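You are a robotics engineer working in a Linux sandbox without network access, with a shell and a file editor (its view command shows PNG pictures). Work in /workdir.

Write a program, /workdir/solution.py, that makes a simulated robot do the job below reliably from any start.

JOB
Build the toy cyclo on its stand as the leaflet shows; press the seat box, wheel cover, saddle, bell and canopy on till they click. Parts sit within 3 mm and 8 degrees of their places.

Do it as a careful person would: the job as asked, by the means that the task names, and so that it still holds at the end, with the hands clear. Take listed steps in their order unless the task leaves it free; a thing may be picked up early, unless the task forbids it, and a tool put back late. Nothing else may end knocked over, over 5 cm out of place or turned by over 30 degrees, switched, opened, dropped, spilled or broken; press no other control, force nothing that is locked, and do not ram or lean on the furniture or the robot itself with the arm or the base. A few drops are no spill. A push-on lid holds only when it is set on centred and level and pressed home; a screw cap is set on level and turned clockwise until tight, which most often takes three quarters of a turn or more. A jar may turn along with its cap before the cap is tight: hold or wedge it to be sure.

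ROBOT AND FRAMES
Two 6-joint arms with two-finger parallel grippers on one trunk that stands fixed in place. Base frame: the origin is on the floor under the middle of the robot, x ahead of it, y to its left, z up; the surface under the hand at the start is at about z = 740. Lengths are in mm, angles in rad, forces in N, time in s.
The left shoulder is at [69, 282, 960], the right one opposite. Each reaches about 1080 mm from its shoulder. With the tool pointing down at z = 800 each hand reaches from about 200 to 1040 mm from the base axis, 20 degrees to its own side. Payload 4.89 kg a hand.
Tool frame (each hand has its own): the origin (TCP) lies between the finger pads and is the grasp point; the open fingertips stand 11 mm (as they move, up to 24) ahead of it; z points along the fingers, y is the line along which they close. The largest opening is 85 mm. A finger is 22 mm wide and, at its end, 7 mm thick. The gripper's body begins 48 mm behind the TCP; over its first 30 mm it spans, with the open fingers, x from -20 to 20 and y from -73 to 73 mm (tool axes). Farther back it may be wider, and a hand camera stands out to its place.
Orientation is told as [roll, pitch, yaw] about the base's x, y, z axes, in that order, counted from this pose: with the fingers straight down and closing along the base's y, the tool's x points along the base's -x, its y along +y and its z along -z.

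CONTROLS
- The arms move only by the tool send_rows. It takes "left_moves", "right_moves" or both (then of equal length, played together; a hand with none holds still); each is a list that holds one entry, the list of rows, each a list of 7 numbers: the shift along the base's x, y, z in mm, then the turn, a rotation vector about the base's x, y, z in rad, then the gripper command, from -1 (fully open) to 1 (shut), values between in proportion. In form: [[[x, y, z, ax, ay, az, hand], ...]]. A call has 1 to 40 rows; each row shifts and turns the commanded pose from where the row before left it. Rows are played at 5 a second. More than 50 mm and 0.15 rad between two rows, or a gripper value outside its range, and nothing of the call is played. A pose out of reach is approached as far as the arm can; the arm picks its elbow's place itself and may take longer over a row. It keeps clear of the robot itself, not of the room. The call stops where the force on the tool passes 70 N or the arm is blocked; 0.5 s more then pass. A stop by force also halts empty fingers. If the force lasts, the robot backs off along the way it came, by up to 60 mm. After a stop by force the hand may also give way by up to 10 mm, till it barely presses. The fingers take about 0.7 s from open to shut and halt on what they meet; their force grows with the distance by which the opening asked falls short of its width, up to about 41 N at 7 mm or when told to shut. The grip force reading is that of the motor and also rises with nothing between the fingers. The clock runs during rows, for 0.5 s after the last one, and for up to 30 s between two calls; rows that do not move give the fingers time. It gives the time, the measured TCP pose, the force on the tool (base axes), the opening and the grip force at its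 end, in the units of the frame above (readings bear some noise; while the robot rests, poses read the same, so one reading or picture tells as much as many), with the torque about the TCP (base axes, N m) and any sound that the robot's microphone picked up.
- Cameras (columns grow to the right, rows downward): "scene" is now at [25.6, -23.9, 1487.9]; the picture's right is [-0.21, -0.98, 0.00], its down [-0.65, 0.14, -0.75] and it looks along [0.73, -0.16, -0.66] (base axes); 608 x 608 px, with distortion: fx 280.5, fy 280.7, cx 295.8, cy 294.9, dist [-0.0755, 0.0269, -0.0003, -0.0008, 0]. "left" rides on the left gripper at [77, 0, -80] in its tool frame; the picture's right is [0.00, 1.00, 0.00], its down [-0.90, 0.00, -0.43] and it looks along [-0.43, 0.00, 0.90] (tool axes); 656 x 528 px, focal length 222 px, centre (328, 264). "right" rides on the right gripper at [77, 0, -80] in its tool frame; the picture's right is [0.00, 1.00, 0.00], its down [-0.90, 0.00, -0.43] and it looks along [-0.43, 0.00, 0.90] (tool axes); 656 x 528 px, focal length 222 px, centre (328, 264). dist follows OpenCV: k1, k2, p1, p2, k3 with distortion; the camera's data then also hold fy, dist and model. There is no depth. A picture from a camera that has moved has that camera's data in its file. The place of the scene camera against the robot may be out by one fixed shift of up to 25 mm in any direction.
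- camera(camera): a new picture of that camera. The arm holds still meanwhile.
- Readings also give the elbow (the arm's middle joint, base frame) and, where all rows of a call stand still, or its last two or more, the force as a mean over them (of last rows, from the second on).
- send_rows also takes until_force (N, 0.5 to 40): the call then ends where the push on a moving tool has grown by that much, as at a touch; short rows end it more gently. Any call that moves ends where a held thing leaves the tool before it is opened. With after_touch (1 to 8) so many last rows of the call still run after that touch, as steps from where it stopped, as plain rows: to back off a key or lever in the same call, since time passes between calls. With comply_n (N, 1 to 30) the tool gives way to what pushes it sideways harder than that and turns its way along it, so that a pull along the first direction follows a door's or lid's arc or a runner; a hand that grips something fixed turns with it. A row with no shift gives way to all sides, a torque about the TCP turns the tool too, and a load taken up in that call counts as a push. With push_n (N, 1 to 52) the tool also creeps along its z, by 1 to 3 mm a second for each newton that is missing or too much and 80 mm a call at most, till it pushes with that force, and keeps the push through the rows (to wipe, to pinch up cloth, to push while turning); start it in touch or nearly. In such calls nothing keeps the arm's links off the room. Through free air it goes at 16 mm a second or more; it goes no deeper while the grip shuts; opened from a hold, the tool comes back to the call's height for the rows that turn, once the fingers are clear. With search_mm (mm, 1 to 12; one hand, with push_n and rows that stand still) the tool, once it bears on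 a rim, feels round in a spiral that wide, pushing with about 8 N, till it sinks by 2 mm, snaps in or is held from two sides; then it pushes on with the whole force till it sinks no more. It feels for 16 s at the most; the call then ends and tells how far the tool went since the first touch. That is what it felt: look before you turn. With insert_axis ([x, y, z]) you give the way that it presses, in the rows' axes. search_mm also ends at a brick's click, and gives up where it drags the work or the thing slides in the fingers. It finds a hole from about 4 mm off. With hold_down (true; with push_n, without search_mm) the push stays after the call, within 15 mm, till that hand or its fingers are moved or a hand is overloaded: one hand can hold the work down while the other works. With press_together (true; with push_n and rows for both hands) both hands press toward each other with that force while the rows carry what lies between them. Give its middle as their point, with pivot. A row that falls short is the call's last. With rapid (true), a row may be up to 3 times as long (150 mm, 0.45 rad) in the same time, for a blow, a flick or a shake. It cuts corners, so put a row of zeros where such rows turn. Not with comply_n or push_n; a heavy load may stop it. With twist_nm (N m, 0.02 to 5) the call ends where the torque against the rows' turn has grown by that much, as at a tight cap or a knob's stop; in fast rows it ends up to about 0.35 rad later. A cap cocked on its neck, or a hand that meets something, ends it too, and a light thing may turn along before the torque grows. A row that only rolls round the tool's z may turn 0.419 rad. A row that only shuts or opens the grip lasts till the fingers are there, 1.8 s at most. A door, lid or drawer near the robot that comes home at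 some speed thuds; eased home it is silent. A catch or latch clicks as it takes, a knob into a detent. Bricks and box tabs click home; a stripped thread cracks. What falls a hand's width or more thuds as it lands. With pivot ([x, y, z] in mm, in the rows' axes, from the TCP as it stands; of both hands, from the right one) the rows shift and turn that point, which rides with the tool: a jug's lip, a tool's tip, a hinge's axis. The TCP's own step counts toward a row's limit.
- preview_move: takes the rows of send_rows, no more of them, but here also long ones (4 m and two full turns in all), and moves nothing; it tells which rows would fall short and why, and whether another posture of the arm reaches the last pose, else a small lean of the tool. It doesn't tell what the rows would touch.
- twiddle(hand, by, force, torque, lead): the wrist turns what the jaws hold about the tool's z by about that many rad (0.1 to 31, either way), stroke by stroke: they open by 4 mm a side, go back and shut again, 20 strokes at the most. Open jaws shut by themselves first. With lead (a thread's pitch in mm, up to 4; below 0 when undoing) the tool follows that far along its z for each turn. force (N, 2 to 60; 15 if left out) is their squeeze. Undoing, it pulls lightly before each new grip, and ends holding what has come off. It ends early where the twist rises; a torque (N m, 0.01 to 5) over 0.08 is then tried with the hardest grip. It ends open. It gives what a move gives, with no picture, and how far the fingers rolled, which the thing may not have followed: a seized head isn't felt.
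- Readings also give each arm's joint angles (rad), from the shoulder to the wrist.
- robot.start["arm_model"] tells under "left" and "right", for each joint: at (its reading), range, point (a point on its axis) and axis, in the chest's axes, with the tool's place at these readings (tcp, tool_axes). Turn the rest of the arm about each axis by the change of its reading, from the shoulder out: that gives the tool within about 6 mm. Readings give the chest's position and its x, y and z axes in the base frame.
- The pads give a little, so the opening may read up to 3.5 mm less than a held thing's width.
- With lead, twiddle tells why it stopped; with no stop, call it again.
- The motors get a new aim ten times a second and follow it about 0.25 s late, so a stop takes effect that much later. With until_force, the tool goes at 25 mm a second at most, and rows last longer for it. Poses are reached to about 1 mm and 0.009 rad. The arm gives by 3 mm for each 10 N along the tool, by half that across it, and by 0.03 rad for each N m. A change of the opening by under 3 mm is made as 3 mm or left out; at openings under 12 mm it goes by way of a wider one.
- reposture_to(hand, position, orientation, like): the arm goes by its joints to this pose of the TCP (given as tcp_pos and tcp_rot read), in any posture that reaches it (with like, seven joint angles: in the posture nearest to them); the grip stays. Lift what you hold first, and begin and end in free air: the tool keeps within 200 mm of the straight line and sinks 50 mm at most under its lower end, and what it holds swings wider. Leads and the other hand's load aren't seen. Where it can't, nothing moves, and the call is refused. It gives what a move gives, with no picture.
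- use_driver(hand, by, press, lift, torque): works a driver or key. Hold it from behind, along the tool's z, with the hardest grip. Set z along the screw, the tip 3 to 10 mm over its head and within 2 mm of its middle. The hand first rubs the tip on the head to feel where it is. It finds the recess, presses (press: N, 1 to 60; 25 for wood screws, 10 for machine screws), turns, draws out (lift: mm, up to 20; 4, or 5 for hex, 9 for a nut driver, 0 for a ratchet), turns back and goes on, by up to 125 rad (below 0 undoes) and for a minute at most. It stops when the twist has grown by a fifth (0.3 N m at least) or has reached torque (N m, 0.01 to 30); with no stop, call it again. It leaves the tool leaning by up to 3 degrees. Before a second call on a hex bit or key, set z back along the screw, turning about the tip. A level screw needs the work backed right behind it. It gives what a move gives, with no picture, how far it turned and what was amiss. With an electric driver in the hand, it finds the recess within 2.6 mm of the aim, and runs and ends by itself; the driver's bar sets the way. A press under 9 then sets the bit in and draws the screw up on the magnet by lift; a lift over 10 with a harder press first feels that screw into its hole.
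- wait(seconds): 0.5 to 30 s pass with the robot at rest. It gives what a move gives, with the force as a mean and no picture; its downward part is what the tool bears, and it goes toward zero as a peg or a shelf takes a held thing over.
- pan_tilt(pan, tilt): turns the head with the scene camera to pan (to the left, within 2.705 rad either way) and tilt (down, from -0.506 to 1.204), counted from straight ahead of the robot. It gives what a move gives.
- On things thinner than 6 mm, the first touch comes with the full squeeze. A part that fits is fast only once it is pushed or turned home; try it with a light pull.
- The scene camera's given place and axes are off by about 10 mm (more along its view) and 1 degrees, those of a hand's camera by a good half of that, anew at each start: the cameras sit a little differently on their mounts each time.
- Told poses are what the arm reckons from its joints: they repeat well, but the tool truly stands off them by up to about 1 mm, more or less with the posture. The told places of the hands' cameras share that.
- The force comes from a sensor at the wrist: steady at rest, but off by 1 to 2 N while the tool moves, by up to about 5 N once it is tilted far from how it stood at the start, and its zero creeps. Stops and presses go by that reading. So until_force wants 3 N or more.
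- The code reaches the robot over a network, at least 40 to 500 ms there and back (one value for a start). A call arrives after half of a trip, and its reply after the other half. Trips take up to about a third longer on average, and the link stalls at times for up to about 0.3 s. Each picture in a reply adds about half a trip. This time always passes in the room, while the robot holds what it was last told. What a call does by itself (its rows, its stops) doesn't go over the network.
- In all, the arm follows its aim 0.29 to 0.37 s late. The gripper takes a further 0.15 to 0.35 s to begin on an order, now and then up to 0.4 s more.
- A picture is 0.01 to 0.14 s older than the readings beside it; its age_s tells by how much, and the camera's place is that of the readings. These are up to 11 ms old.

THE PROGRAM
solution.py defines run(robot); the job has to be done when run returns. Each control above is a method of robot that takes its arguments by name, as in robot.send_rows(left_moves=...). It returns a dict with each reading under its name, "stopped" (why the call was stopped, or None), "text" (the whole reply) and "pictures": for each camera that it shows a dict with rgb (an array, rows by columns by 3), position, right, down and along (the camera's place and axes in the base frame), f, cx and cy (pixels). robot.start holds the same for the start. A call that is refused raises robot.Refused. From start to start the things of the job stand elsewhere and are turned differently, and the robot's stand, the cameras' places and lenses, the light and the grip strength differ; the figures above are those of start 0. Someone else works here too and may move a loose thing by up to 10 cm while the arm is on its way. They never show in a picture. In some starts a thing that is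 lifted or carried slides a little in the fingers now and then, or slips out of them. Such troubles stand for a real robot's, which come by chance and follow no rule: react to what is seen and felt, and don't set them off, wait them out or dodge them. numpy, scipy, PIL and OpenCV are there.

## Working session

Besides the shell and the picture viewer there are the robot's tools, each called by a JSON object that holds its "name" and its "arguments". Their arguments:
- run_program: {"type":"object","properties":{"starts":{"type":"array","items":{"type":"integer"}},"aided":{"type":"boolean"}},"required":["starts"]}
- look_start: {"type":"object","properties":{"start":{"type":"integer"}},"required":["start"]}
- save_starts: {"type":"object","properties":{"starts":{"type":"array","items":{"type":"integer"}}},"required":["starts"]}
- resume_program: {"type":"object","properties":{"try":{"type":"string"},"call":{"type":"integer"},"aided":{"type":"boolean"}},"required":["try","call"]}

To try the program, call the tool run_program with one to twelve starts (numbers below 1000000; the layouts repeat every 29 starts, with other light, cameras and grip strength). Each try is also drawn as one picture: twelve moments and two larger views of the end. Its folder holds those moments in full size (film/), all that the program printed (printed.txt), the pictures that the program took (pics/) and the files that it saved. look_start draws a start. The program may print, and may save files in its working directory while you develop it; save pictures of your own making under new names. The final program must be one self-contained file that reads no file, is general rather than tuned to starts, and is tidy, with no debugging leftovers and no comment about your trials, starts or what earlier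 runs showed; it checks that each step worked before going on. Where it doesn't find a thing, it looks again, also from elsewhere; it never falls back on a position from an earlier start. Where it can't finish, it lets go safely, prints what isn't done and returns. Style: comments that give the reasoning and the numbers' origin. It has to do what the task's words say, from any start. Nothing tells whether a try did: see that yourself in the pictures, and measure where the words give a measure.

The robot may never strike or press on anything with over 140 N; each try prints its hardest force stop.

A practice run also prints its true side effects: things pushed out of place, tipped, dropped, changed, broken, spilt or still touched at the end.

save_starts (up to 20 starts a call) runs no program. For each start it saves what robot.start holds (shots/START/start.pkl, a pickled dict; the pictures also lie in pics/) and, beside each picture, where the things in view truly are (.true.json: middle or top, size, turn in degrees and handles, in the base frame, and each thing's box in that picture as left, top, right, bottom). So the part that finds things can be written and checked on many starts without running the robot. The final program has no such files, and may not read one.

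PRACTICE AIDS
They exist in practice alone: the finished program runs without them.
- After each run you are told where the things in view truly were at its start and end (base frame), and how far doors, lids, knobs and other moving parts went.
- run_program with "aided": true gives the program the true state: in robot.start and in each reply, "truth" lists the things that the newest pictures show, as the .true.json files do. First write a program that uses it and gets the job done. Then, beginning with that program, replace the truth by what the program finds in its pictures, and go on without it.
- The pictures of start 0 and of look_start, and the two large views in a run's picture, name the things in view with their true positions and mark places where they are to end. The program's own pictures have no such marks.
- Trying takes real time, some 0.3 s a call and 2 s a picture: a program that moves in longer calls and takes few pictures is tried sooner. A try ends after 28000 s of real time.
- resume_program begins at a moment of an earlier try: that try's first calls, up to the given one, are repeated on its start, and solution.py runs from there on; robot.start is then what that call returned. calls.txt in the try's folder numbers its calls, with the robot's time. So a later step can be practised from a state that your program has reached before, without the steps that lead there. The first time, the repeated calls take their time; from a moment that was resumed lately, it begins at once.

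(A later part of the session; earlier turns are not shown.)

{"name": "run_program", "arguments": {"starts": [59,60,62,64,67,68], "aided": true}}

```text
start 59: the program ran to its end; ended at 1112 s after 499 calls; force stops 0; side effects: none; picture: runs/020_start59/film.png
truly, at the start (base frame, mm): cyclo frame middle [593.0, 361.0, 753.0], turned -63.0 degrees; front wheel pair middle [865.0, 374.0, 786.0], turned -90.0 degrees; pedal crank middle [675.0, 376.0, 786.0], turned -90.0 degrees; single wheel middle [760.0, 376.0, 786.0], turned -90.0 degrees; footrest middle [788.0, -229.0, 760.0], turned -151.0 degrees; handlebar middle [765.0, -341.0, 784.0], turned -89.0 degrees; seat pad middle [831.0, -445.0, 748.0], turned -149.0 degrees; backrest middle [946.0, -349.0, 784.0], turned 0.0 degrees; seat box middle [687.0, -480.0, 759.0], turned 24.0 degrees; wheel cover middle [897.0, 18.0, 761.0], turned -20.0 degrees; saddle middle [574.0, -230.0, 753.0], turned 1.0 degrees; bell middle [684.0, -197.0, 748.0], turned 101.0 degrees; canopy middle [911.0, 199.0, 749.0], turned -93.0 degrees
truly, at the end (base frame, mm): cyclo frame middle [720.0, 6.0, 797.0], turned -90.0 degrees; front wheel pair middle [720.0, 83.0, 795.0], turned -90.0 degrees; pedal crank middle [721.0, -23.0, 795.0], turned 90.0 degrees; single wheel middle [720.0, -113.0, 795.0], turned -90.0 degrees; footrest middle [721.0, 143.0, 820.0], turned -90.0 degrees; handlebar middle [720.0, 20.0, 844.0], turned 90.0 degrees; seat pad middle [721.0, 88.0, 836.0], turned 0.0 degrees; backrest middle [720.0, 59.0, 873.0], turned -90.0 degrees; seat box middle [720.0, 80.0, 819.0], turned -90.0 degrees; wheel cover middle [720.0, -112.0, 821.0], turned -90.0 degrees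; saddle middle [720.0, -20.0, 834.0], turned -90.0 degrees; bell middle [720.0, 20.0, 888.0], turned -169.0 degrees; canopy middle [720.0, 94.0, 915.0], turned -90.0 degrees
10.9 205.6 740. ] [-0. -0. 87.] mid [911. 206. 750.] {'centre': [911.0, 199.0, 749.0], 'yaw': -93.0, 'tilt': 0}
canopy: the canopy isn't where it was
   [344] find canopy (3 views, 1, 1s) area 0.75 edges 0.84/807 [911.2 199.3 739.8] [ -0.   -0.  -92.8] mid [911. 199. 749.] {'centre': [911.0, 199.0, 749.0], 'yaw': -93.0, 'tilt': 0}
[344] canopy: left FINAL w=53.8 open 74/74 tilt 0/0 cost 1.3 at [911. 199.] (0.2s)
   [348] find canopy (1 views, 1, 0s) area 0.90 edges 0.96/344 [910.8 205.6 739.9] [-0.  -0.  87.1] mid [911. 206. 749.] {'centre': [911.0, 199.0, 749.0], 'yaw': -93.0, 'tilt': 0}
canopy: the canopy isn't where it was
   [355] find canopy (3 views, 1, 1s) area 0.79 edges 0.84/808 [911.4 199.1 739.8] [ -0.   -0.  -92.9] mid [911. 199. 749.] {'centre': [911.0, 199.0, 749.0], 'yaw': -93.0, 'tilt': 0}
[355] canopy: left FINAL w=53.8 open 74/74 tilt 0/0 cost 1.3 at [911. 199.] (0.2s)
   HEARD 375 snap, pop 22
   HEARD 376 snap 30
   [381] seat canopy [-6.24  0.04 -2.89] [ 0.3  -5.14  0.1 ] sup 0.96/461
   [384] seat canopy [-6.46 -0.13 -2.55] [ 0.18 -3.5   0.04] sup 0.95/433
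   [394] seat canopy [-6.44 -0.62 -2.86] [-0.04 -4.19  0.04] sup 0.96/428
   [397] seat canopy [-6.25 -0.61 -2.98] [ 0.32 -4.86  0.02] sup 0.97/435
   [407] seat canopy [-6.55 -0.64 -2.76] [-0.12 -4.12  0.02] sup 0.96/427
   [410] seat canopy [-6.08 -0.78 -3.24] [ 0.28 -5.16  0.09] sup 0.97/434
   [420] seat canopy [-6.51 -0.13 -2.64] [-0.3  -4.55  0.04] sup 0.97/434
   [423] seat canopy [-6.47 -0.19 -2.36] [ 0.19 -4.2   0.05] sup 0.96/434
   [433] seat canopy [-6.48 -0.49 -2.79] [ 0.77 -4.7   0.06] sup 0.97/426
   [436] seat canopy [-6.24 -0.66 -2.78] [-0.14 -4.6   0.06] sup 0.96/433
   [446] seat canopy [-6.61  0.08 -2.44] [ 0.36 -4.34  0.07] sup 0.96/431
   [449] seat canopy [-6.29 -0.17 -2.54] [ 0.24 -4.97  0.1 ] sup 0.97/430
   [459] seat canopy [-6.42 -0.5  -2.82] [ 0.25 -4.52  0.02] sup 0.96/429
   [462] seat canopy [-6.33 -0.59 -2.62] [ 0.02 -5.2   0.08] sup 0.96/434
   [472] seat canopy [-6.47 -0.37 -2.86] [ 0.64 -4.67  0.1 ] sup 0.97/426
   [475] seat canopy [-6.46 -0.6  -2.38] [ 0.   -4.76  0.04] sup 0.96/433
   [485] seat canopy [-6.49 -0.13 -2.93] [-0.02 -4.53  0.05] sup 0.97/430
   [488] seat canopy [-6.48 -0.1  -2.78] [ 0.25 -4.76  0.11] sup 0.96/436
   [498] seat canopy [-6.65 -0.34 -2.36] [ 0.14 -4.26  0.14] sup 0.96/433
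gave up on the canopy
Not done: canopy.
calls 499 sim 1112s real 1213s off: ['backrest [-0.4  3.8  0.5] tilt 4', 'canopy [-0.4  7.2 -2.5] tilt 4']

start 60: the program ran to its end; ended at 1193 s after 489 calls; force stops 0; side effects: none; picture: runs/020_start60/film.png
truly, at the start (base frame, mm): cyclo frame middle [636.0, 250.0, 753.0], turned 160.0 degrees; front wheel pair middle [715.0, 424.0, 786.0], turned -90.0 degrees; pedal crank middle [525.0, 426.0, 786.0], turned -90.0 degrees; single wheel middle [610.0, 426.0, 786.0], turned -90.0 degrees; footrest middle [598.0, -207.0, 760.0], turned -82.0 degrees; handlebar middle [536.0, -268.0, 784.0], turned -103.0 degrees; seat pad middle [767.0, -204.0, 748.0], turned 173.0 degrees; backrest middle [679.0, -193.0, 784.0], turned 127.0 degrees; seat box middle [419.0, -15.0, 759.0], turned -161.0 degrees; wheel cover middle [446.0, -347.0, 761.0], turned -156.0 degrees; saddle middle [638.0, -408.0, 753.0], turned -30.0 degrees; bell middle [711.0, -298.0, 748.0], turned 36.0 degrees; canopy middle [684.0, 39.0, 749.0], turned -84.0 degrees; leaflet middle [927.0, -11.0, 873.0], turned -95.0 degrees
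truly, at the end (base frame, mm): cyclo frame middle [570.0, 55.0, 797.0], turned -90.0 degrees; front wheel pair middle [570.0, 132.0, 795.0], turned -90.0 degrees; pedal crank middle [571.0, 27.0, 795.0], turned 90.0 degrees; single wheel middle [570.0, -63.0, 795.0], turned 90.0 degrees; footrest middle [570.0, 193.0, 820.0], turned -89.0 degrees; handlebar middle [571.0, 70.0, 844.0], turned -90.0 degrees; seat pad middle [570.0, 138.0, 837.0], turned -90.0 degrees; backrest middle [571.0, 106.0, 873.0], turned -90.0 degrees; seat box middle [570.0, 130.0, 819.0], turned -90.0 degrees; wheel cover middle [571.0, -63.0, 821.0], turned -90.0 degrees; saddle middle [570.0, 29.0, 834.0], turned -90.0 degrees; bell middle [571.0, 70.0, 888.0], turned -63.0 degrees; canopy middle [570.0, 138.0, 918.0], turned -90.0 degrees
45  0.47 10.64]
   [219] touch 6 N at [ 0.05 -0.18 10.65]
   [226] touch 4 N at [ 0.09  0.87 10.08]
   [227] touch 6 N at [ 0.09  0.87 10.18]
   [234] touch 4 N at [-0.28  0.69 10.68]
   [235] touch 6 N at [-0.28  0.81 10.58]
   [242] touch 4 N at [0.38 0.17 9.15]
   [243] touch 6 N at [-0.02  0.2   9.25]
   [245] SLID [ 1.12 -0.17 -2.66] [ 0.13  2.14 -0.24] shift [-0.19 -0.76  0.17] sup 0.65/37 0.75/48 0.03/-25 0.04/-50 0.52/-12 of 82
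   [250] touch 4 N at [-0.19 -0.08 12.74]
   [251] touch 6 N at [-0.19 -0.08 12.74]
   [258] touch 4 N at [ 0.07  0.12 12.95]
   [259] touch 6 N at [ 0.07  0.22 12.95]
footrest: the footrest doesn't go onto its pegs
[268] footrest: left FINAL w=53.6 open 74/74 tilt 0/0 cost 1.6 at [ 409. -150.] (0.9s)
   [284] SLID [ 0.53 -0.06  0.21] [ 0.16 -3.15 -0.04] shift [-0.44 -0.86 -0.08] sup 0.28/7 0.28/24 0.09/-33 0.14/6 0.03/-23 of 51
footrest: the footrest isn't recognised in the fingers
[294] footrest: left FINAL w=53.6 open 74/74 tilt 0/0 cost 2.3 at [ 409. -150.] (1.3s)
[312] saddle: right via [ 405.  -122.8  740. ] [ 0.  0. 90.] w=43.2 open 63/63 tilt 46/45 cost 7.2 at [ 657. -379.] (2.1s)
[329] saddle: right FINAL w=43.2 open 63/63 tilt 0/0 cost 1.0 at [ 405. -123.] (0.2s)
   [341] SLID [-0.45  0.19 -1.21] [-0.24  1.27  0.01] shift [ 1.04 -0.59 -0.03] sup 0.72/15 0.71/33 0.12/-5 0.31/11 0.11/-4 of 59
   HEARD 357 snap 22
[359] seat pad: right FINAL w=49.6 open 70/64 tilt 0/0 cost 1.6 at [ 768. -203.] (2.9s)
   [369] SLID [-3.61  0.16  6.03] [ -0.03 -14.79  -0.08] shift [ 0.49 -0.49  0.01] sup 0.79/-4 0.83/-2 0.31/-9 0.00/-37 0.74/5 of 13
   [372] SLID [ 2.09 -0.29 -4.76] [ 0.1  11.86 -0.23] shift [ 0.78 -0.28  0.16] sup 0.72/6 0.74/4 0.39/-13 0.87/14 of 53
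   [378] touch 4 N at [0.46 0.93 0.11]
[381] handlebar: right FINAL w=19.8 open 40/40 tilt 0/0 cost 2.2 at [ 536. -267.] (4.3s)
   [398] touch 4 N at [-0.1   0.23  8.63]
   [399] touch 6 N at [-0.1   0.13  8.33]
[409] bell: right FINAL w=17.9 open 38/38 tilt 0/0 cost 1.7 at [ 712. -297.] (8.4s)
   [431] seat bell [-0.27  0.9  -0.39] [ 0.3 -0.1 -0.2] sup 0.30/48
   HEARD 437 snap 12
[439] backrest: right FINAL w=53.8 open 74/74 tilt 0/0 cost 1.2 at [ 677. -191.] (0.2s)
[459] canopy: left FINAL w=53.8 open 74/74 tilt 0/0 cost 1.7 at [685.  39.] (2.4s)
   HEARD 477 snap 8
   [483] seat canopy [-0.65  0.   -0.05] [ 0.05 -0.38  0.18] sup 0.96/515
   [486] seat canopy [-0.24 -0.09 -0.41] [-0.2  -0.06  0.02] sup 0.95/304
The cyclo is built.
calls 489 sim 1193s real 1367s off: []

start 62: the program ran to its end; ended at 796 s after 320 calls; force stops 0; side effects: none; picture: runs/020_start62/film.png
truly, at the start (base frame, mm): cyclo frame middle [493.0, 109.0, 753.0], turned -149.0 degrees; front wheel pair middle [815.0, 325.0, 786.0], turned -90.0 degrees; pedal crank middle [625.0, 326.0, 786.0], turned -90.0 degrees; single wheel middle [710.0, 326.0, 786.0], turned -90.0 degrees; footrest middle [770.0, -107.0, 760.0], turned 155.0 degrees; handlebar middle [835.0, -316.0, 784.0], turned -88.0 degrees; seat pad middle [729.0, -295.0, 748.0], turned -130.0 degrees; backrest middle [619.0, -279.0, 784.0], turned 76.0 degrees; seat box middle [578.0, -420.0, 759.0], turned -125.0 degrees; wheel cover middle [540.0, -180.0, 761.0], turned 163.0 degrees; saddle middle [877.0, -151.0, 753.0], turned 31.0 degrees; bell middle [918.0, -233.0, 748.0], turned -41.0 degrees; canopy middle [785.0, 187.0, 749.0], turned -144.0 degrees
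truly, at the end (base frame, mm): cyclo frame middle [670.0, -45.0, 797.0], turned -90.0 degrees; front wheel pair middle [669.0, 32.0, 795.0], turned 90.0 degrees; pedal crank middle [670.0, -73.0, 795.0], turned 90.0 degrees; single wheel middle [671.0, -164.0, 795.0], turned 90.0 degrees; footrest middle [670.0, 93.0, 820.0], turned -90.0 degrees; handlebar middle [863.0, -171.0, 750.0], turned -144.0 degrees; seat pad middle [670.0, 37.0, 837.0], turned 0.0 degrees; backrest middle [619.0, -279.0, 784.0], turned 76.0 degrees; seat box middle [670.0, 30.0, 819.0], turned -90.0 degrees; wheel cover middle [671.0, -163.0, 821.0], turned -90.0 degrees; saddle middle [670.0, -71.0, 834.0], turned -90.0 degrees; bell middle [918.0, -233.0, 748.0], turned -41.0 degrees; canopy middle [785.0, 187.0, 749.0], turned -144.0 degrees
 [249] SLID [-1.4   0.12  4.73] [-0.05  0.13 -0.05] shift [ 0.4  -0.53 -0.37] sup 0.50/-2 0.80/5 0.37/-14 0.08/-20 0.57/-9 of 13
[257] handlebar: right FINAL w=19.8 open 40/40 tilt 0/0 cost 2.0 at [ 835. -316.] (1.1s)
   HEARD 268 thud 
   STOP 268 stopped in row 27 (right hand): the held thing left the tool; the commanded pose is now the measured [ 834.7 -316.7  768.4] [-0.  -0.3 92.5]
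handlebar: stopped in row 27 (right hand): the held thing left the tool; the commanded pose is now the measured one
   [277] find handlebar (3 views, 4t, 4s) area 0.70 edges 0.70/331 [ 826.7 -197.5  750.2] [-132.    89.4  -96.2] mid [ 863. -171.  750.] {'centre': [863.0, -171.0, 750.0], 'yaw': -144.0, 'tilt': 90}
handlebar: no grasp reaches the handlebar
   [284] find handlebar (3 views, 4t, 3s) area 0.67 edges 0.66/368 [ 826.9 -197.7  750.2] [-128.4   89.3  -92.6] mid [ 863. -171.  750.] {'centre': [863.0, -171.0, 750.0], 'yaw': -144.0, 'tilt': 90}
handlebar: no grasp reaches the handlebar
   [291] find handlebar (3 views, 4t, 4s) area 0.67 edges 0.66/369 [ 827.  -197.6  750.4] [-141.7   89.1 -105.9] mid [ 863. -171.  750.] {'centre': [863.0, -171.0, 750.0], 'yaw': -144.0, 'tilt': 90}
handlebar: no grasp reaches the handlebar
   [298] find handlebar (3 views, 4t, 4s) area 0.68 edges 0.64/370 [ 826.9 -197.6  750.1] [-104.1   89.   -68.2] mid [ 863. -171.  750.] {'centre': [863.0, -171.0, 750.0], 'yaw': -144.0, 'tilt': 90}
handlebar: no grasp reaches the handlebar
   [305] find handlebar (3 views, 4t, 5s) area 0.68 edges 0.64/368 [ 827.  -197.7  749.9] [-142.2   89.8 -106.3] mid [ 863. -172.  750.] {'centre': [863.0, -171.0, 750.0], 'yaw': -144.0, 'tilt': 90}
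handlebar: no grasp reaches the handlebar
   [312] find handlebar (3 views, 4t, 4s) area 0.68 edges 0.67/367 [ 826.8 -197.5  750.2] [-126.3   89.4  -90.4] mid [ 863. -171.  750.] {'centre': [863.0, -171.0, 750.0], 'yaw': -144.0, 'tilt': 90}
handlebar: no grasp reaches the handlebar
   [319] find handlebar (3 views, 4t, 5s) area 0.67 edges 0.64/377 [ 826.8 -197.6  750.4] [133.9 -89.2  82. ] mid [ 863. -171.  750.] {'centre': [863.0, -171.0, 750.0], 'yaw': -144.0, 'tilt': 90}
handlebar: no grasp reaches the handlebar
gave up on the handlebar
Not done: handlebar, bell, backrest, canopy.
calls 320 sim 796s real 892s off: ['single wheel [ 1.  -1.4  0.6] tilt 15', 'handlebar [ 193.1 -141.4  -94.6] tilt 90', 'bell [ 248.1 -203.4 -140.1] tilt 0', 'backrest [ -50.9 -284.8  -88.5] tilt 0', 'canopy [ 115.2  149.6 -168.5] tilt 0']

start 64: the program ran to its end; ended at 1133 s after 492 calls; force stops 0; side effects: none; picture: runs/020_start64/film.png
truly, at the start (base frame, mm): cyclo frame middle [631.0, 245.0, 753.0], turned -6.0 degrees; front wheel pair middle [765.0, 374.0, 786.0], turned -90.0 degrees; pedal crank middle [575.0, 376.0, 786.0], turned -90.0 degrees; single wheel middle [660.0, 376.0, 786.0], turned -90.0 degrees; footrest middle [655.0, -277.0, 760.0], turned -133.0 degrees; handlebar middle [625.0, -365.0, 784.0], turned -123.0 degrees; seat pad middle [831.0, -43.0, 748.0], turned 79.0 degrees; backrest middle [724.0, 38.0, 784.0], turned 39.0 degrees; seat box middle [666.0, -459.0, 759.0], turned 127.0 degrees; wheel cover middle [455.0, -377.0, 761.0], turned -133.0 degrees; saddle middle [840.0, -137.0, 753.0], turned 58.0 degrees; bell middle [795.0, -386.0, 748.0], turned -128.0 degrees; canopy middle [416.0, 3.0, 749.0], turned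 69.0 degrees; leaflet middle [1013.0, -1.0, 873.0], turned -89.0 degrees
truly, at the end (base frame, mm): cyclo frame middle [620.0, 5.0, 797.0], turned -90.0 degrees; front wheel pair middle [618.0, 81.0, 795.0], turned 90.0 degrees; pedal crank middle [619.0, -23.0, 795.0], turned 90.0 degrees; single wheel middle [620.0, -113.0, 795.0], turned -90.0 degrees; footrest middle [655.0, -277.0, 760.0], turned -133.0 degrees; handlebar middle [625.0, -365.0, 784.0], turned -123.0 degrees; seat pad middle [831.0, -43.0, 748.0], turned 79.0 degrees; backrest middle [724.0, 38.0, 784.0], turned 39.0 degrees; seat box middle [620.0, 80.0, 819.0], turned -90.0 degrees; wheel cover middle [619.0, -114.0, 823.0], turned 90.0 degrees; saddle middle [840.0, -137.0, 753.0], turned 58.0 degrees; bell middle [795.0, -386.0, 748.0], turned -128.0 degrees; canopy middle [416.0, 3.0, 749.0], turned 69.0 degrees
.3s)
   HEARD 285 snap 22
   HEARD 287 pop 
wheel cover: the wheel cover isn't fast
   HEARD 301 snap 22
   HEARD 305 pop 
wheel cover: the wheel cover isn't fast
   HEARD 319 snap 22
   HEARD 323 pop 
wheel cover: the wheel cover isn't fast
[324] wheel cover: right via [ 430. -175.  740.] [ 0.  0. 90.] w=46.8 open 67/67 tilt 0/0 cost 1.0 at [ 620. -113.] (1.6s)
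[340] single wheel: right FINAL w=9.3 open 29/29 tilt 0/0 cost 1.5 at [ 620. -113.] (3.3s)
   [344] find single wheel (1 views, 2t, 1s) area 0.29 edges 0.54/123 [ 619.5 -113.6  795. ] [  1.9  -1.3 -87.7] mid [ 619. -114.  795.] {'centre': [620.0, -113.0, 795.0], 'yaw': -90.0, 'tilt': 15}
   [356] grip [-0.95  0.1   0.16] [ 0.02 -0.58 -0.24] shift [0.21 0.53 0.25] sup 0.43/2 0.43/2 0.41/1 0.35/-3 0.17/-14 of 72
   [363] seat single wheel [ 1.94  0.78 -0.05] [-1.95 -0.13 -1.28] sup 0.58/126
[363] wheel cover: right FINAL w=46.8 open 67/67 tilt 0/0 cost 1.0 at [ 430. -175.] (0.3s)
   HEARD 395 snap 22
   HEARD 397 pop 
wheel cover: the wheel cover isn't fast
   HEARD 411 snap 22
   HEARD 415 pop 
wheel cover: the wheel cover isn't fast
   HEARD 430 snap 30
   HEARD 433 pop 
wheel cover: the wheel cover isn't fast
[434] wheel cover: right via [ 430. -175.  740.] [ 0.  0. 90.] w=46.8 open 67/67 tilt 0/0 cost 1.0 at [ 620. -113.] (1.0s)
[451] single wheel: right FINAL w=9.3 open 29/29 tilt 0/0 cost 1.5 at [ 620. -113.] (3.5s)
   [455] find single wheel (1 views, 2t, 1s) area 0.30 edges 0.43/73 [ 619.8 -111.4  795.4] [ 2.3  1.5 88.6] mid [ 620. -111.  795.] {'centre': [620.0, -113.0, 795.0], 'yaw': 90.0, 'tilt': 15}
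   [464] grip [-1.76 -0.13 -0.05] [-0.04 -1.    0.01] shift [-0.78 -0.39  0.44] sup 0.58/12 0.61/15 0.50/7 0.44/3 0.43/2 of 69
   [467] grip [-0.36  0.35 -0.33] [-0.21 -0.22  0.07] shift [-0.59 -0.2   0.08] sup 0.39/-1 0.45/3 0.17/-6 0.43/1 0.55/3 of 60
   [469] touch 4 N at [ 0.61 -0.25  2.9 ]
[472] wheel cover: right FINAL w=46.8 open 67/67 tilt 0/0 cost 1.0 at [ 430. -175.] (0.2s)
gave up on the wheel cover
Not done: wheel cover, footrest, saddle, seat pad, handlebar, bell, backrest, canopy.
calls 492 sim 1133s real 1365s off: ['front wheel pair [-1.5 -0.7  0.3] tilt 15', 'wheel cover [-0.6 -0.7  1.6] tilt 0', 'footrest [  35.5 -419.6  -60.4] tilt 0', 'saddle [ 220.4 -115.9  -80.9] tilt 90', 'seat pad [ 211.5 -130.7  -88.7] tilt 0', 'handlebar [   5.5 -384.7  -60.8] tilt 0', 'bell [ 175.5 -405.7 -140.4] tilt 0', 'backrest [104.5 -17.1 -88.8] tilt 0', 'canopy [-203.5  -83.7 -168.8] tilt 0']

start 67: the program ran to its end; ended at 1206 s after 446 calls; force stops 0; side effects: none; picture: runs/020_start67/film.png
truly, at the start (base frame, mm): cyclo frame middle [540.0, 220.0, 753.0], turned 135.0 degrees; front wheel pair middle [815.0, 224.0, 786.0], turned -90.0 degrees; pedal crank middle [625.0, 226.0, 786.0], turned -90.0 degrees; single wheel middle [710.0, 226.0, 786.0], turned -90.0 degrees; footrest middle [771.0, -300.0, 760.0], turned -109.0 degrees; handlebar middle [618.0, -413.0, 784.0], turned -59.0 degrees; seat pad middle [817.0, -154.0, 748.0], turned 105.0 degrees; backrest middle [751.0, -418.0, 784.0], turned -135.0 degrees; seat box middle [484.0, -380.0, 759.0], turned 156.0 degrees; wheel cover middle [590.0, -518.0, 761.0], turned -173.0 degrees; saddle middle [835.0, -561.0, 753.0], turned 136.0 degrees; bell middle [746.0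, -476.0, 748.0], turned -74.0 degrees; canopy middle [773.0, 106.0, 749.0], turned -117.0 degrees
truly, at the end (base frame, mm): cyclo frame middle [670.0, -145.0, 797.0], turned -90.0 degrees; front wheel pair middle [671.0, -69.0, 795.0], turned -90.0 degrees; pedal crank middle [671.0, -174.0, 795.0], turned -90.0 degrees; single wheel middle [671.0, -264.0, 795.0], turned 90.0 degrees; footrest middle [671.0, -7.0, 820.0], turned -90.0 degrees; handlebar middle [670.0, -130.0, 844.0], turned 90.0 degrees; seat pad middle [670.0, -63.0, 836.0], turned -90.0 degrees; backrest middle [670.0, -94.0, 872.0], turned -90.0 degrees; seat box middle [670.0, -70.0, 819.0], turned -90.0 degrees; wheel cover middle [670.0, -263.0, 821.0], turned -90.0 degrees; saddle middle [670.0, -171.0, 834.0], turned -91.0 degrees; bell middle [670.0, -130.0, 888.0], turned 105.0 degrees; canopy middle [670.0, -63.0, 917.0], turned -90.0 degrees
/14 0.16/-49 0.17/-64 0.76/23 of 93
   [232] SLID [ 3.65 -0.1  -2.71] [ 0.02 -2.13  0.08] shift [ 1.13 -0.55 -0.08] sup 0.75/12 0.84/51 0.45/-18 0.04/-17 0.28/-39 of 98
   [234] SLID [-0.17  0.21 -1.57] [-0.11 -7.72 -0.07] shift [ 0.81 -0.61  0.1 ] sup 0.60/38 0.72/54 0.31/-34 0.15/-16 0.09/-21 of 133
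[241] saddle: right via [482.2 -66.4 749.9] [85.2  0.   0. ] w=37.8 open 58/58 tilt 10/5 cost 1.5 at [ 810. -584.] (2.1s)
[257] saddle: right via [480.  -47.8 740. ] [ 0.  0. 90.] w=43.2 open 63/63 tilt 40/45 cost 5.7 at [482. -66.] (2.2s)
   [260] find saddle (1 views, 6t, 1s) area 0.91 edges 0.81/128 [481.6 -67.6 752.8] [89.7 -9.2 -0.5] mid [ 479. -101.  753.] {'centre': [479.0, -101.0, 753.0], 'yaw': -1.0, 'tilt': 90}
saddle: the saddle lies otherwise than planned
[260] saddle: right via [480.  -47.8 740. ] [ 0.  0. 90.] w=43.2 open 63/63 tilt 45/45 cost 6.8 at [482. -68.] (2.3s)
[276] saddle: right FINAL w=43.2 open 63/63 tilt 0/0 cost 0.9 at [480. -48.] (0.2s)
   [287] SLID [-0.31  0.33 -1.12] [-0.3   1.57 -0.02] shift [ 0.82 -0.39 -0.18] sup 0.74/32 0.84/38 0.15/-14 0.33/4 0.55/21 of 59
   HEARD 303 snap 22
[305] seat pad: right FINAL w=49.6 open 70/64 tilt 0/0 cost 1.3 at [ 817. -154.] (0.4s)
   [316] SLID [-0.89 -0.33 -0.49] [0.1  0.17 0.11] shift [ 1.08 -0.53  0.25] sup 0.80/-7 0.89/-2 0.36/-15 0.45/-9 0.36/-15 of 10
   [321] touch 4 N at [-0.52  0.04  0.72]
[324] handlebar: right FINAL w=19.8 open 40/40 tilt 0/0 cost 2.0 at [ 618. -413.] (1.0s)
[344] bell: right FINAL w=17.9 open 38/38 tilt 0/0 cost 1.5 at [ 745. -477.] (1.8s)
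   HEARD 368 snap 8
[370] backrest: right FINAL w=53.8 open 74/74 tilt 0/0 cost 0.9 at [ 749. -420.] (0.1s)
   [388] seat backrest [-0.28  0.26  0.12] [ 0.07  0.48 -0.23] sup 0.42/93
[388] canopy: right FINAL w=53.8 open 74/74 tilt 0/0 cost 1.5 at [772. 106.] (1.1s)
   HEARD 409 snap, pop 30
   HEARD 410 snap 2
   [414] seat canopy [-4.38 -0.31 -1.39] [-0.29 -1.78  0.09] sup 0.95/458
   [417] seat canopy [-4.09 -0.31 -2.04] [-0.04 -2.98  0.05] sup 0.96/437
   [427] seat canopy [-2.76 -0.6  -1.35] [-0.52 -2.47  0.39] sup 0.95/435
   [430] seat canopy [-2.79 -0.5  -1.44] [ 0.07 -2.36  0.53] sup 0.95/436
   [440] seat canopy [-0.73 -0.46 -0.69] [-0.14 -0.78  0.1 ] sup 0.96/532
   [443] seat canopy [-0.43 -0.23 -0.71] [-0.58 -0.06  0.48] sup 0.95/336
The cyclo is built.
calls 446 sim 1205s real 1364s off: ['front wheel pair [ 1.4 -1.   0.4] tilt 45', 'pedal crank [ 1.4 -1.   0.4] tilt 15', 'single wheel [ 1.4 -1.   0.4] tilt 15']

start 68: the program ran to its end; ended at 631 s after 248 calls; force stops 0; side effects: none; picture: runs/020_start68/film.png
truly, at the start (base frame, mm): cyclo frame middle [570.0, 181.0, 753.0], turned -164.0 degrees; front wheel pair middle [865.0, 324.0, 786.0], turned -90.0 degrees; pedal crank middle [675.0, 326.0, 786.0], turned -90.0 degrees; single wheel middle [760.0, 326.0, 786.0], turned -90.0 degrees; footrest middle [908.0, -323.0, 760.0], turned 170.0 degrees; handlebar middle [726.0, -322.0, 784.0], turned -71.0 degrees; seat pad middle [897.0, 77.0, 748.0], turned -2.0 degrees; backrest middle [847.0, -45.0, 784.0], turned -55.0 degrees; seat box middle [942.0, -188.0, 759.0], turned -147.0 degrees; wheel cover middle [546.0, -82.0, 761.0], turned 79.0 degrees; saddle middle [630.0, -201.0, 753.0], turned -173.0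 degrees; bell middle [653.0, -283.0, 748.0], turned -130.0 degrees; canopy middle [937.0, 174.0, 749.0], turned -112.0 degrees
truly, at the end (base frame, mm): cyclo frame middle [720.0, -45.0, 797.0], turned -90.0 degrees; front wheel pair middle [720.0, 31.0, 795.0], turned 90.0 degrees; pedal crank middle [720.0, -74.0, 795.0], turned -90.0 degrees; single wheel middle [721.0, -164.0, 795.0], turned -90.0 degrees; footrest middle [721.0, 92.0, 820.0], turned -90.0 degrees; handlebar middle [726.0, -322.0, 784.0], turned -71.0 degrees; seat pad middle [897.0, 77.0, 748.0], turned -2.0 degrees; backrest middle [847.0, -45.0, 784.0], turned -55.0 degrees; seat box middle [720.0, 30.0, 819.0], turned -90.0 degrees; wheel cover middle [721.0, -163.0, 821.0], turned 90.0 degrees; saddle middle [630.0, -201.0, 753.0], turned -173.0 degrees; bell middle [653.0, -283.0, 748.0], turned -130.0 degrees; canopy middle [937.0, 174.0, 749.0], turned -112.0 degrees
 snap 22
[137] wheel cover: right FINAL w=46.8 open 67/67 tilt 0/0 cost 1.0 at [546. -82.] (0.3s)
   HEARD 169 snap 22
[172] footrest: right FINAL w=53.6 open 74/74 tilt 0/0 cost 1.5 at [ 905. -322.] (0.1s)
saddle: no grasp reaches the saddle
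   [198] find saddle (3 views, 6t, 3s) area 0.91 edges 0.68/267 [ 631.2 -234.4  752.4] [  89.8  -11.  -173.4] mid [ 629. -201.  752.] {'centre': [630.0, -201.0, 753.0], 'yaw': -173.0, 'tilt': 90}
saddle: no grasp reaches the saddle
   [205] find saddle (3 views, 6t, 4s) area 0.91 edges 0.66/269 [ 631.3 -234.6  752.5] [  89.9   -8.9 -173.3] mid [ 629. -201.  752.] {'centre': [630.0, -201.0, 753.0], 'yaw': -173.0, 'tilt': 90}
saddle: no grasp reaches the saddle
   [212] find saddle (3 views, 6t, 5s) area 0.89 edges 0.69/275 [ 631.4 -234.4  752.3] [  89.9   -6.8 -173.1] mid [ 630. -201.  752.] {'centre': [630.0, -201.0, 753.0], 'yaw': -173.0, 'tilt': 90}
saddle: no grasp reaches the saddle
   [219] find saddle (3 views, 6t, 4s) area 0.89 edges 0.67/270 [ 631.4 -234.6  752.5] [  89.9   -9.1 -173.3] mid [ 630. -201.  752.] {'centre': [630.0, -201.0, 753.0], 'yaw': -173.0, 'tilt': 90}
saddle: no grasp reaches the saddle
   [226] find saddle (3 views, 6t, 6s) area 0.84 edges 0.66/274 [ 631.2 -234.5  752.8] [  89.8   -8.  -173.4] mid [ 629. -201.  753.] {'centre': [630.0, -201.0, 753.0], 'yaw': -173.0, 'tilt': 90}
saddle: no grasp reaches the saddle
   [233] find saddle (3 views, 6t, 5s) area 0.90 edges 0.68/269 [ 631.3 -234.4  752.4] [  89.7  -10.  -173.3] mid [ 630. -201.  752.] {'centre': [630.0, -201.0, 753.0], 'yaw': -173.0, 'tilt': 90}
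saddle: no grasp reaches the saddle
   [240] find saddle (3 views, 6t, 6s) area 0.89 edges 0.67/269 [ 631.1 -234.6  752.9] [  89.9   -9.  -173.5] mid [ 629. -201.  753.] {'centre': [630.0, -201.0, 753.0], 'yaw': -173.0, 'tilt': 90}
saddle: no grasp reaches the saddle
   [247] find saddle (3 views, 6t, 5s) area 0.87 edges 0.67/270 [ 631.2 -234.5  752.6] [  89.9   -8.8 -173.2] mid [ 629. -201.  752.] {'centre': [630.0, -201.0, 753.0], 'yaw': -173.0, 'tilt': 90}
gave up on the saddle
Not done: saddle, seat pad, handlebar, bell, backrest, canopy.
calls 248 sim 631s real 718s off: ['single wheel [ 1.2 -1.1  0.6] tilt 15', 'footrest [ 1.3 -1.  -0.3] tilt 0', 'saddle [ -89.7 -130.2  -80.7] tilt 90', 'seat pad [177.3  39.  -88.5] tilt 0', 'handlebar [   6.3 -292.   -60.7] tilt 0', 'bell [ -66.7 -253.  -140.2] tilt 0', 'backrest [127.3 -50.4 -88.7] tilt 0', 'canopy [ 217.3  137.1 -168.6] tilt 0']
```

```bash
cd /workdir && for s in 59 60; do echo == $s; cut -c1-230 runs/020_start$s/printed.txt | head -75 | grep -v "seat canopy"; done
```

```text
== 59
   mounts ['[ 3.2  3.6 -4.7] [0.3 0.3 0.2]', '[ 3.   8.2 -1.8] [-0.   0.   0.1]'] stand [720.4 121.8 740. ] [  0.    0.  -89.9]
[28] frame: left FINAL w=21.8 open 36/42 tilt 0/0 cost 1.5 at [558. 429.] (2.0s)
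[48] front wheel pair: left FINAL w=9.3 open 29/29 tilt 15/0 cost 1.4 at [865. 374.] (0.7s)
   [67] seat front wheel pair [-0.51  0.86 -1.28] [ 1.09 -0.05 -0.46] sup 0.69/250
[67] pedal crank: left FINAL w=36 open 56/56 tilt 15/0 cost 1.9 at [676. 375.] (1.3s)
   [82] grip [0.35 0.14 0.34] [-0.2  0.1  0.1] shift [ 1.12  0.09 -0.18] sup 0.42/0 0.43/1 0.41/0 0.40/-0 0.40/-2 of 112
[87] single wheel: left FINAL w=9.3 open 29/29 tilt 15/0 cost 2.0 at [760. 375.] (1.5s)
   [102] grip [-0.54 -0.28 -0.1 ] [ 0.57 -0.29  0.53] shift [-0.29 -0.54 -0.22] sup 0.43/2 0.44/2 0.47/4 0.30/-3 0.27/-4 of 47
[107] seat box: right FINAL w=67.6 open 85/82 tilt 0/0 cost 1.6 at [ 688. -480.] (1.4s)
   HEARD 133 snap 12
[135] wheel cover: left FINAL w=46.8 open 67/67 tilt 7/7 cost 1.9 at [898.  17.] (0.1s)
   HEARD 169 snap 30
[172] footrest: right FINAL w=53.6 open 74/74 tilt 0/0 cost 1.8 at [ 785. -231.] (0.9s)
[192] saddle: right via [555.  -52.2 740. ] [  0.   0. -90.] w=43.2 open 63/63 tilt 46/45 cost 7.2 at [ 577. -196.] (1.6s)
[209] saddle: right FINAL w=43.2 open 63/63 tilt 0/0 cost 0.9 at [555. -52.] (0.1s)
   HEARD 235 snap 22
[237] seat pad: right FINAL w=49.6 open 70/64 tilt 0/0 cost 1.5 at [ 832. -446.] (0.6s)
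[256] handlebar: right FINAL w=19.8 open 40/40 tilt 0/0 cost 2.1 at [ 766. -341.] (1.0s)
[277] bell: right FINAL w=17.9 open 38/38 tilt 0/0 cost 1.8 at [ 685. -198.] (8.2s)
   HEARD 300 snap 8
[302] backrest: right FINAL w=53.8 open 74/74 tilt 0/0 cost 1.0 at [ 950. -349.] (0.1s)
[322] canopy: left FINAL w=53.8 open 74/74 tilt 0/0 cost 1.3 at [911. 199.] (0.2s)
   [326] find canopy (1 views, 1, 0s) area 0.95 edges 0.98/341 [911.3 205.7 740. ] [-0.  -0.  87.1] mid [911. 206. 750.] {'centre': [911.0, 199.0, 749.0], 'yaw': -93.0, 'tilt': 0}
canopy: the canopy isn't where it was
   [333] find canopy (3 views, 1, 1s) area 0.76 edges 0.84/808 [911.4 199.1 739.9] [ -0.   -0.  -92.9] mid [911. 199. 749.] {'centre': [911.0, 199.0, 749.0], 'yaw': -93.0, 'tilt': 0}
[333] canopy: left FINAL w=53.8 open 74/74 tilt 0/0 cost 1.3 at [911. 199.] (0.2s)
   [337] find canopy (1 views, 1, 0s) area 0.92 edges 0.97/343 [910.9 205.6 740. ] [-0. -0. 87.] mid [911. 206. 750.] {'centre': [911.0, 199.0, 749.0], 'yaw': -93.0, 'tilt': 0}
canopy: the canopy isn't where it was
   [344] find canopy (3 views, 1, 1s) area 0.75 edges 0.84/807 [911.2 199.3 739.8] [ -0.   -0.  -92.8] mid [911. 199. 749.] {'centre': [911.0, 199.0, 749.0], 'yaw': -93.0, 'tilt': 0}
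[344] canopy: left FINAL w=53.8 open 74/74 tilt 0/0 cost 1.3 at [911. 199.] (0.2s)
   [348] find canopy (1 views, 1, 0s) area 0.90 edges 0.96/344 [910.8 205.6 739.9] [-0.  -0.  87.1] mid [911. 206. 749.] {'centre': [911.0, 199.0, 749.0], 'yaw': -93.0, 'tilt': 0}
canopy: the canopy isn't where it was
   [355] find canopy (3 views, 1, 1s) area 0.79 edges 0.84/808 [911.4 199.1 739.8] [ -0.   -0.  -92.9] mid [911. 199. 749.] {'centre': [911.0, 199.0, 749.0], 'yaw': -93.0, 'tilt': 0}
[355] canopy: left FINAL w=53.8 open 74/74 tilt 0/0 cost 1.3 at [911. 199.] (0.2s)
   HEARD 375 snap, pop 22
   HEARD 376 snap 30
gave up on the canopy
Not done: canopy.
calls 499 sim 1112s real 1213s off: ['backrest [-0.4  3.8  0.5] tilt 4', 'canopy [-0.4  7.2 -2.5] tilt 4']
== 60
   mounts ['[ 0.9  2.6 -6.6] [ 0.7  0.7 -0.5]', '[-3.9  0.2 -6.3] [-0.3  0.2 -0.9]'] stand [570.1 172.3 740.2] [  0.1   0.  -90. ]
[28] footrest: right via [ 409. -150.  740.] [0. 0. 0.] w=53.6 open 64/74 tilt 45/45 cost 7.1 at [ 599. -211.] (10.0s)
[45] frame: left FINAL w=21.8 open 29/42 tilt 0/0 cost 1.8 at [708. 224.] (2.4s)
[66] front wheel pair: left FINAL w=9.3 open 29/29 tilt 15/0 cost 1.4 at [715. 424.] (0.8s)
[86] pedal crank: left FINAL w=36 open 56/56 tilt 15/0 cost 1.9 at [525. 426.] (1.6s)
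   [97] SLID [-0.49  0.06  4.26] [-0.09 -0.57  0.12] shift [ 0.14  0.07 -0.12] sup 0.48/12 0.56/22 0.55/21 0.51/15 of 120
[105] single wheel: left FINAL w=9.3 open 29/29 tilt 14/0 cost 1.9 at [610. 426.] (2.4s)
[126] seat box: left FINAL w=67.6 open 85/82 tilt 0/0 cost 1.5 at [419. -15.] (0.8s)
   [129] find seat box (1 views, 1, 1s) area 0.92 edges 0.53/156 [451.3  75.7 740. ] [   0.     0.  -158.2] mid [451.  76. 759.] {'centre': [451.0, 75.0, 759.0], 'yaw': -158.0, 'tilt': 0}
seat box: the seat box isn't where it was
   [136] find seat box (3 views, 1, 1s) area 0.98 edges 0.59/234 [451.4  75.7 740. ] [   0.     0.  -158.2] mid [451.  76. 759.] {'centre': [451.0, 75.0, 759.0], 'yaw': -158.0, 'tilt': 0}
[136] seat box: left FINAL w=53.6 open 74/59 tilt 0/0 cost 2.0 at [451.  76.] (3.2s)
   [147] SLID [ 0.07  0.11 -0.5 ] [-0.06  1.27 -0.08] shift [-0.11  0.15  0.17] sup 0.48/14 0.49/31 0.02/-75 0.13/-38 0.12/-62 of 133
   HEARD 160 snap 8
[162] wheel cover: right FINAL w=46.8 open 67/67 tilt 0/0 cost 1.0 at [ 447. -347.] (0.2s)
   [180] touch 4 N at [-0.23 -0.06  6.53]
   HEARD 197 snap 22
[200] footrest: left FINAL w=53.6 open 74/74 tilt 0/0 cost 1.6 at [ 409. -150.] (1.3s)
   [211] grip [0.29 0.24 0.31] [-0.07  3.61  0.07] shift [ 0.39 -0.07 -0.47] sup 0.80/43 of 80
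   [214] grip [-0.06 -0.28  0.91] [ 0.15 -3.37  0.05] shift [ 0.43  0.05 -0.13] sup 0.95/35 of 81
   [218] touch 4 N at [ 0.45  0.47 10.64]
   [219] touch 6 N at [ 0.05 -0.18 10.65]
   [226] touch 4 N at [ 0.09  0.87 10.08]
   [227] touch 6 N at [ 0.09  0.87 10.18]
   [234] touch 4 N at [-0.28  0.69 10.68]
   [235] touch 6 N at [-0.28  0.81 10.58]
   [242] touch 4 N at [0.38 0.17 9.15]
   [243] touch 6 N at [-0.02  0.2   9.25]
   [245] SLID [ 1.12 -0.17 -2.66] [ 0.13  2.14 -0.24] shift [-0.19 -0.76  0.17] sup 0.65/37 0.75/48 0.03/-25 0.04/-50 0.52/-12 of 82
   [250] touch 4 N at [-0.19 -0.08 12.74]
   [251] touch 6 N at [-0.19 -0.08 12.74]
   [258] touch 4 N at [ 0.07  0.12 12.95]
   [259] touch 6 N at [ 0.07  0.22 12.95]
footrest: the footrest doesn't go onto its pegs
[268] footrest: left FINAL w=53.6 open 74/74 tilt 0/0 cost 1.6 at [ 409. -150.] (0.9s)
   [284] SLID [ 0.53 -0.06  0.21] [ 0.16 -3.15 -0.04] shift [-0.44 -0.86 -0.08] sup 0.28/7 0.28/24 0.09/-33 0.14/6 0.03/-23 of 51
footrest: the footrest isn't recognised in the fingers
[294] footrest: left FINAL w=53.6 open 74/74 tilt 0/0 cost 2.3 at [ 409. -150.] (1.3s)
[312] saddle: right via [ 405.  -122.8  740. ] [ 0.  0. 90.] w=43.2 open 63/63 tilt 46/45 cost 7.2 at [ 657. -379.] (2.1s)
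[329] saddle: right FINAL w=43.2 open 63/63 tilt 0/0 cost 1.0 at [ 405. -123.] (0.2s)
   [341] SLID [-0.45  0.19 -1.21] [-0.24  1.27  0.01] shift [ 1.04 -0.59 -0.03] sup 0.72/15 0.71/33 0.12/-5 0.31/11 0.11/-4 of 59
   HEARD 357 snap 22
[359] seat pad: right FINAL w=49.6 open 70/64 tilt 0/0 cost 1.6 at [ 768. -203.] (2.9s)
   [369] SLID [-3.61  0.16  6.03] [ -0.03 -14.79  -0.08] shift [ 0.49 -0.49  0.01] sup 0.79/-4 0.83/-2 0.31/-9 0.00/-37 0.74/5 of 13
   [372] SLID [ 2.09 -0.29 -4.76] [ 0.1  11.86 -0.23] shift [ 0.78 -0.28  0.16] sup 0.72/6 0.74/4 0.39/-13 0.87/14 of 53
   [378] touch 4 N at [0.46 0.93 0.11]
[381] handlebar: right FINAL w=19.8 open 40/40 tilt 0/0 cost 2.2 at [ 536. -267.] (4.3s)
   [398] touch 4 N at [-0.1   0.23  8.63]
   [399] touch 6 N at [-0.1   0.13  8.33]
[409] bell: right FINAL w=17.9 open 38/38 tilt 0/0 cost 1.7 at [ 712. -297.] (8.4s)
   [431] seat bell [-0.27  0.9  -0.39] [ 0.3 -0.1 -0.2] sup 0.30/48
   HEARD 437 snap 12
[439] backrest: right FINAL w=53.8 open 74/74 tilt 0/0 cost 1.2 at [ 677. -191.] (0.2s)
[459] canopy: left FINAL w=53.8 open 74/74 tilt 0/0 cost 1.7 at [685.  39.] (2.4s)
   HEARD 477 snap 8
The cyclo is built.
calls 489 sim 1193s real 1367s off: []
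```

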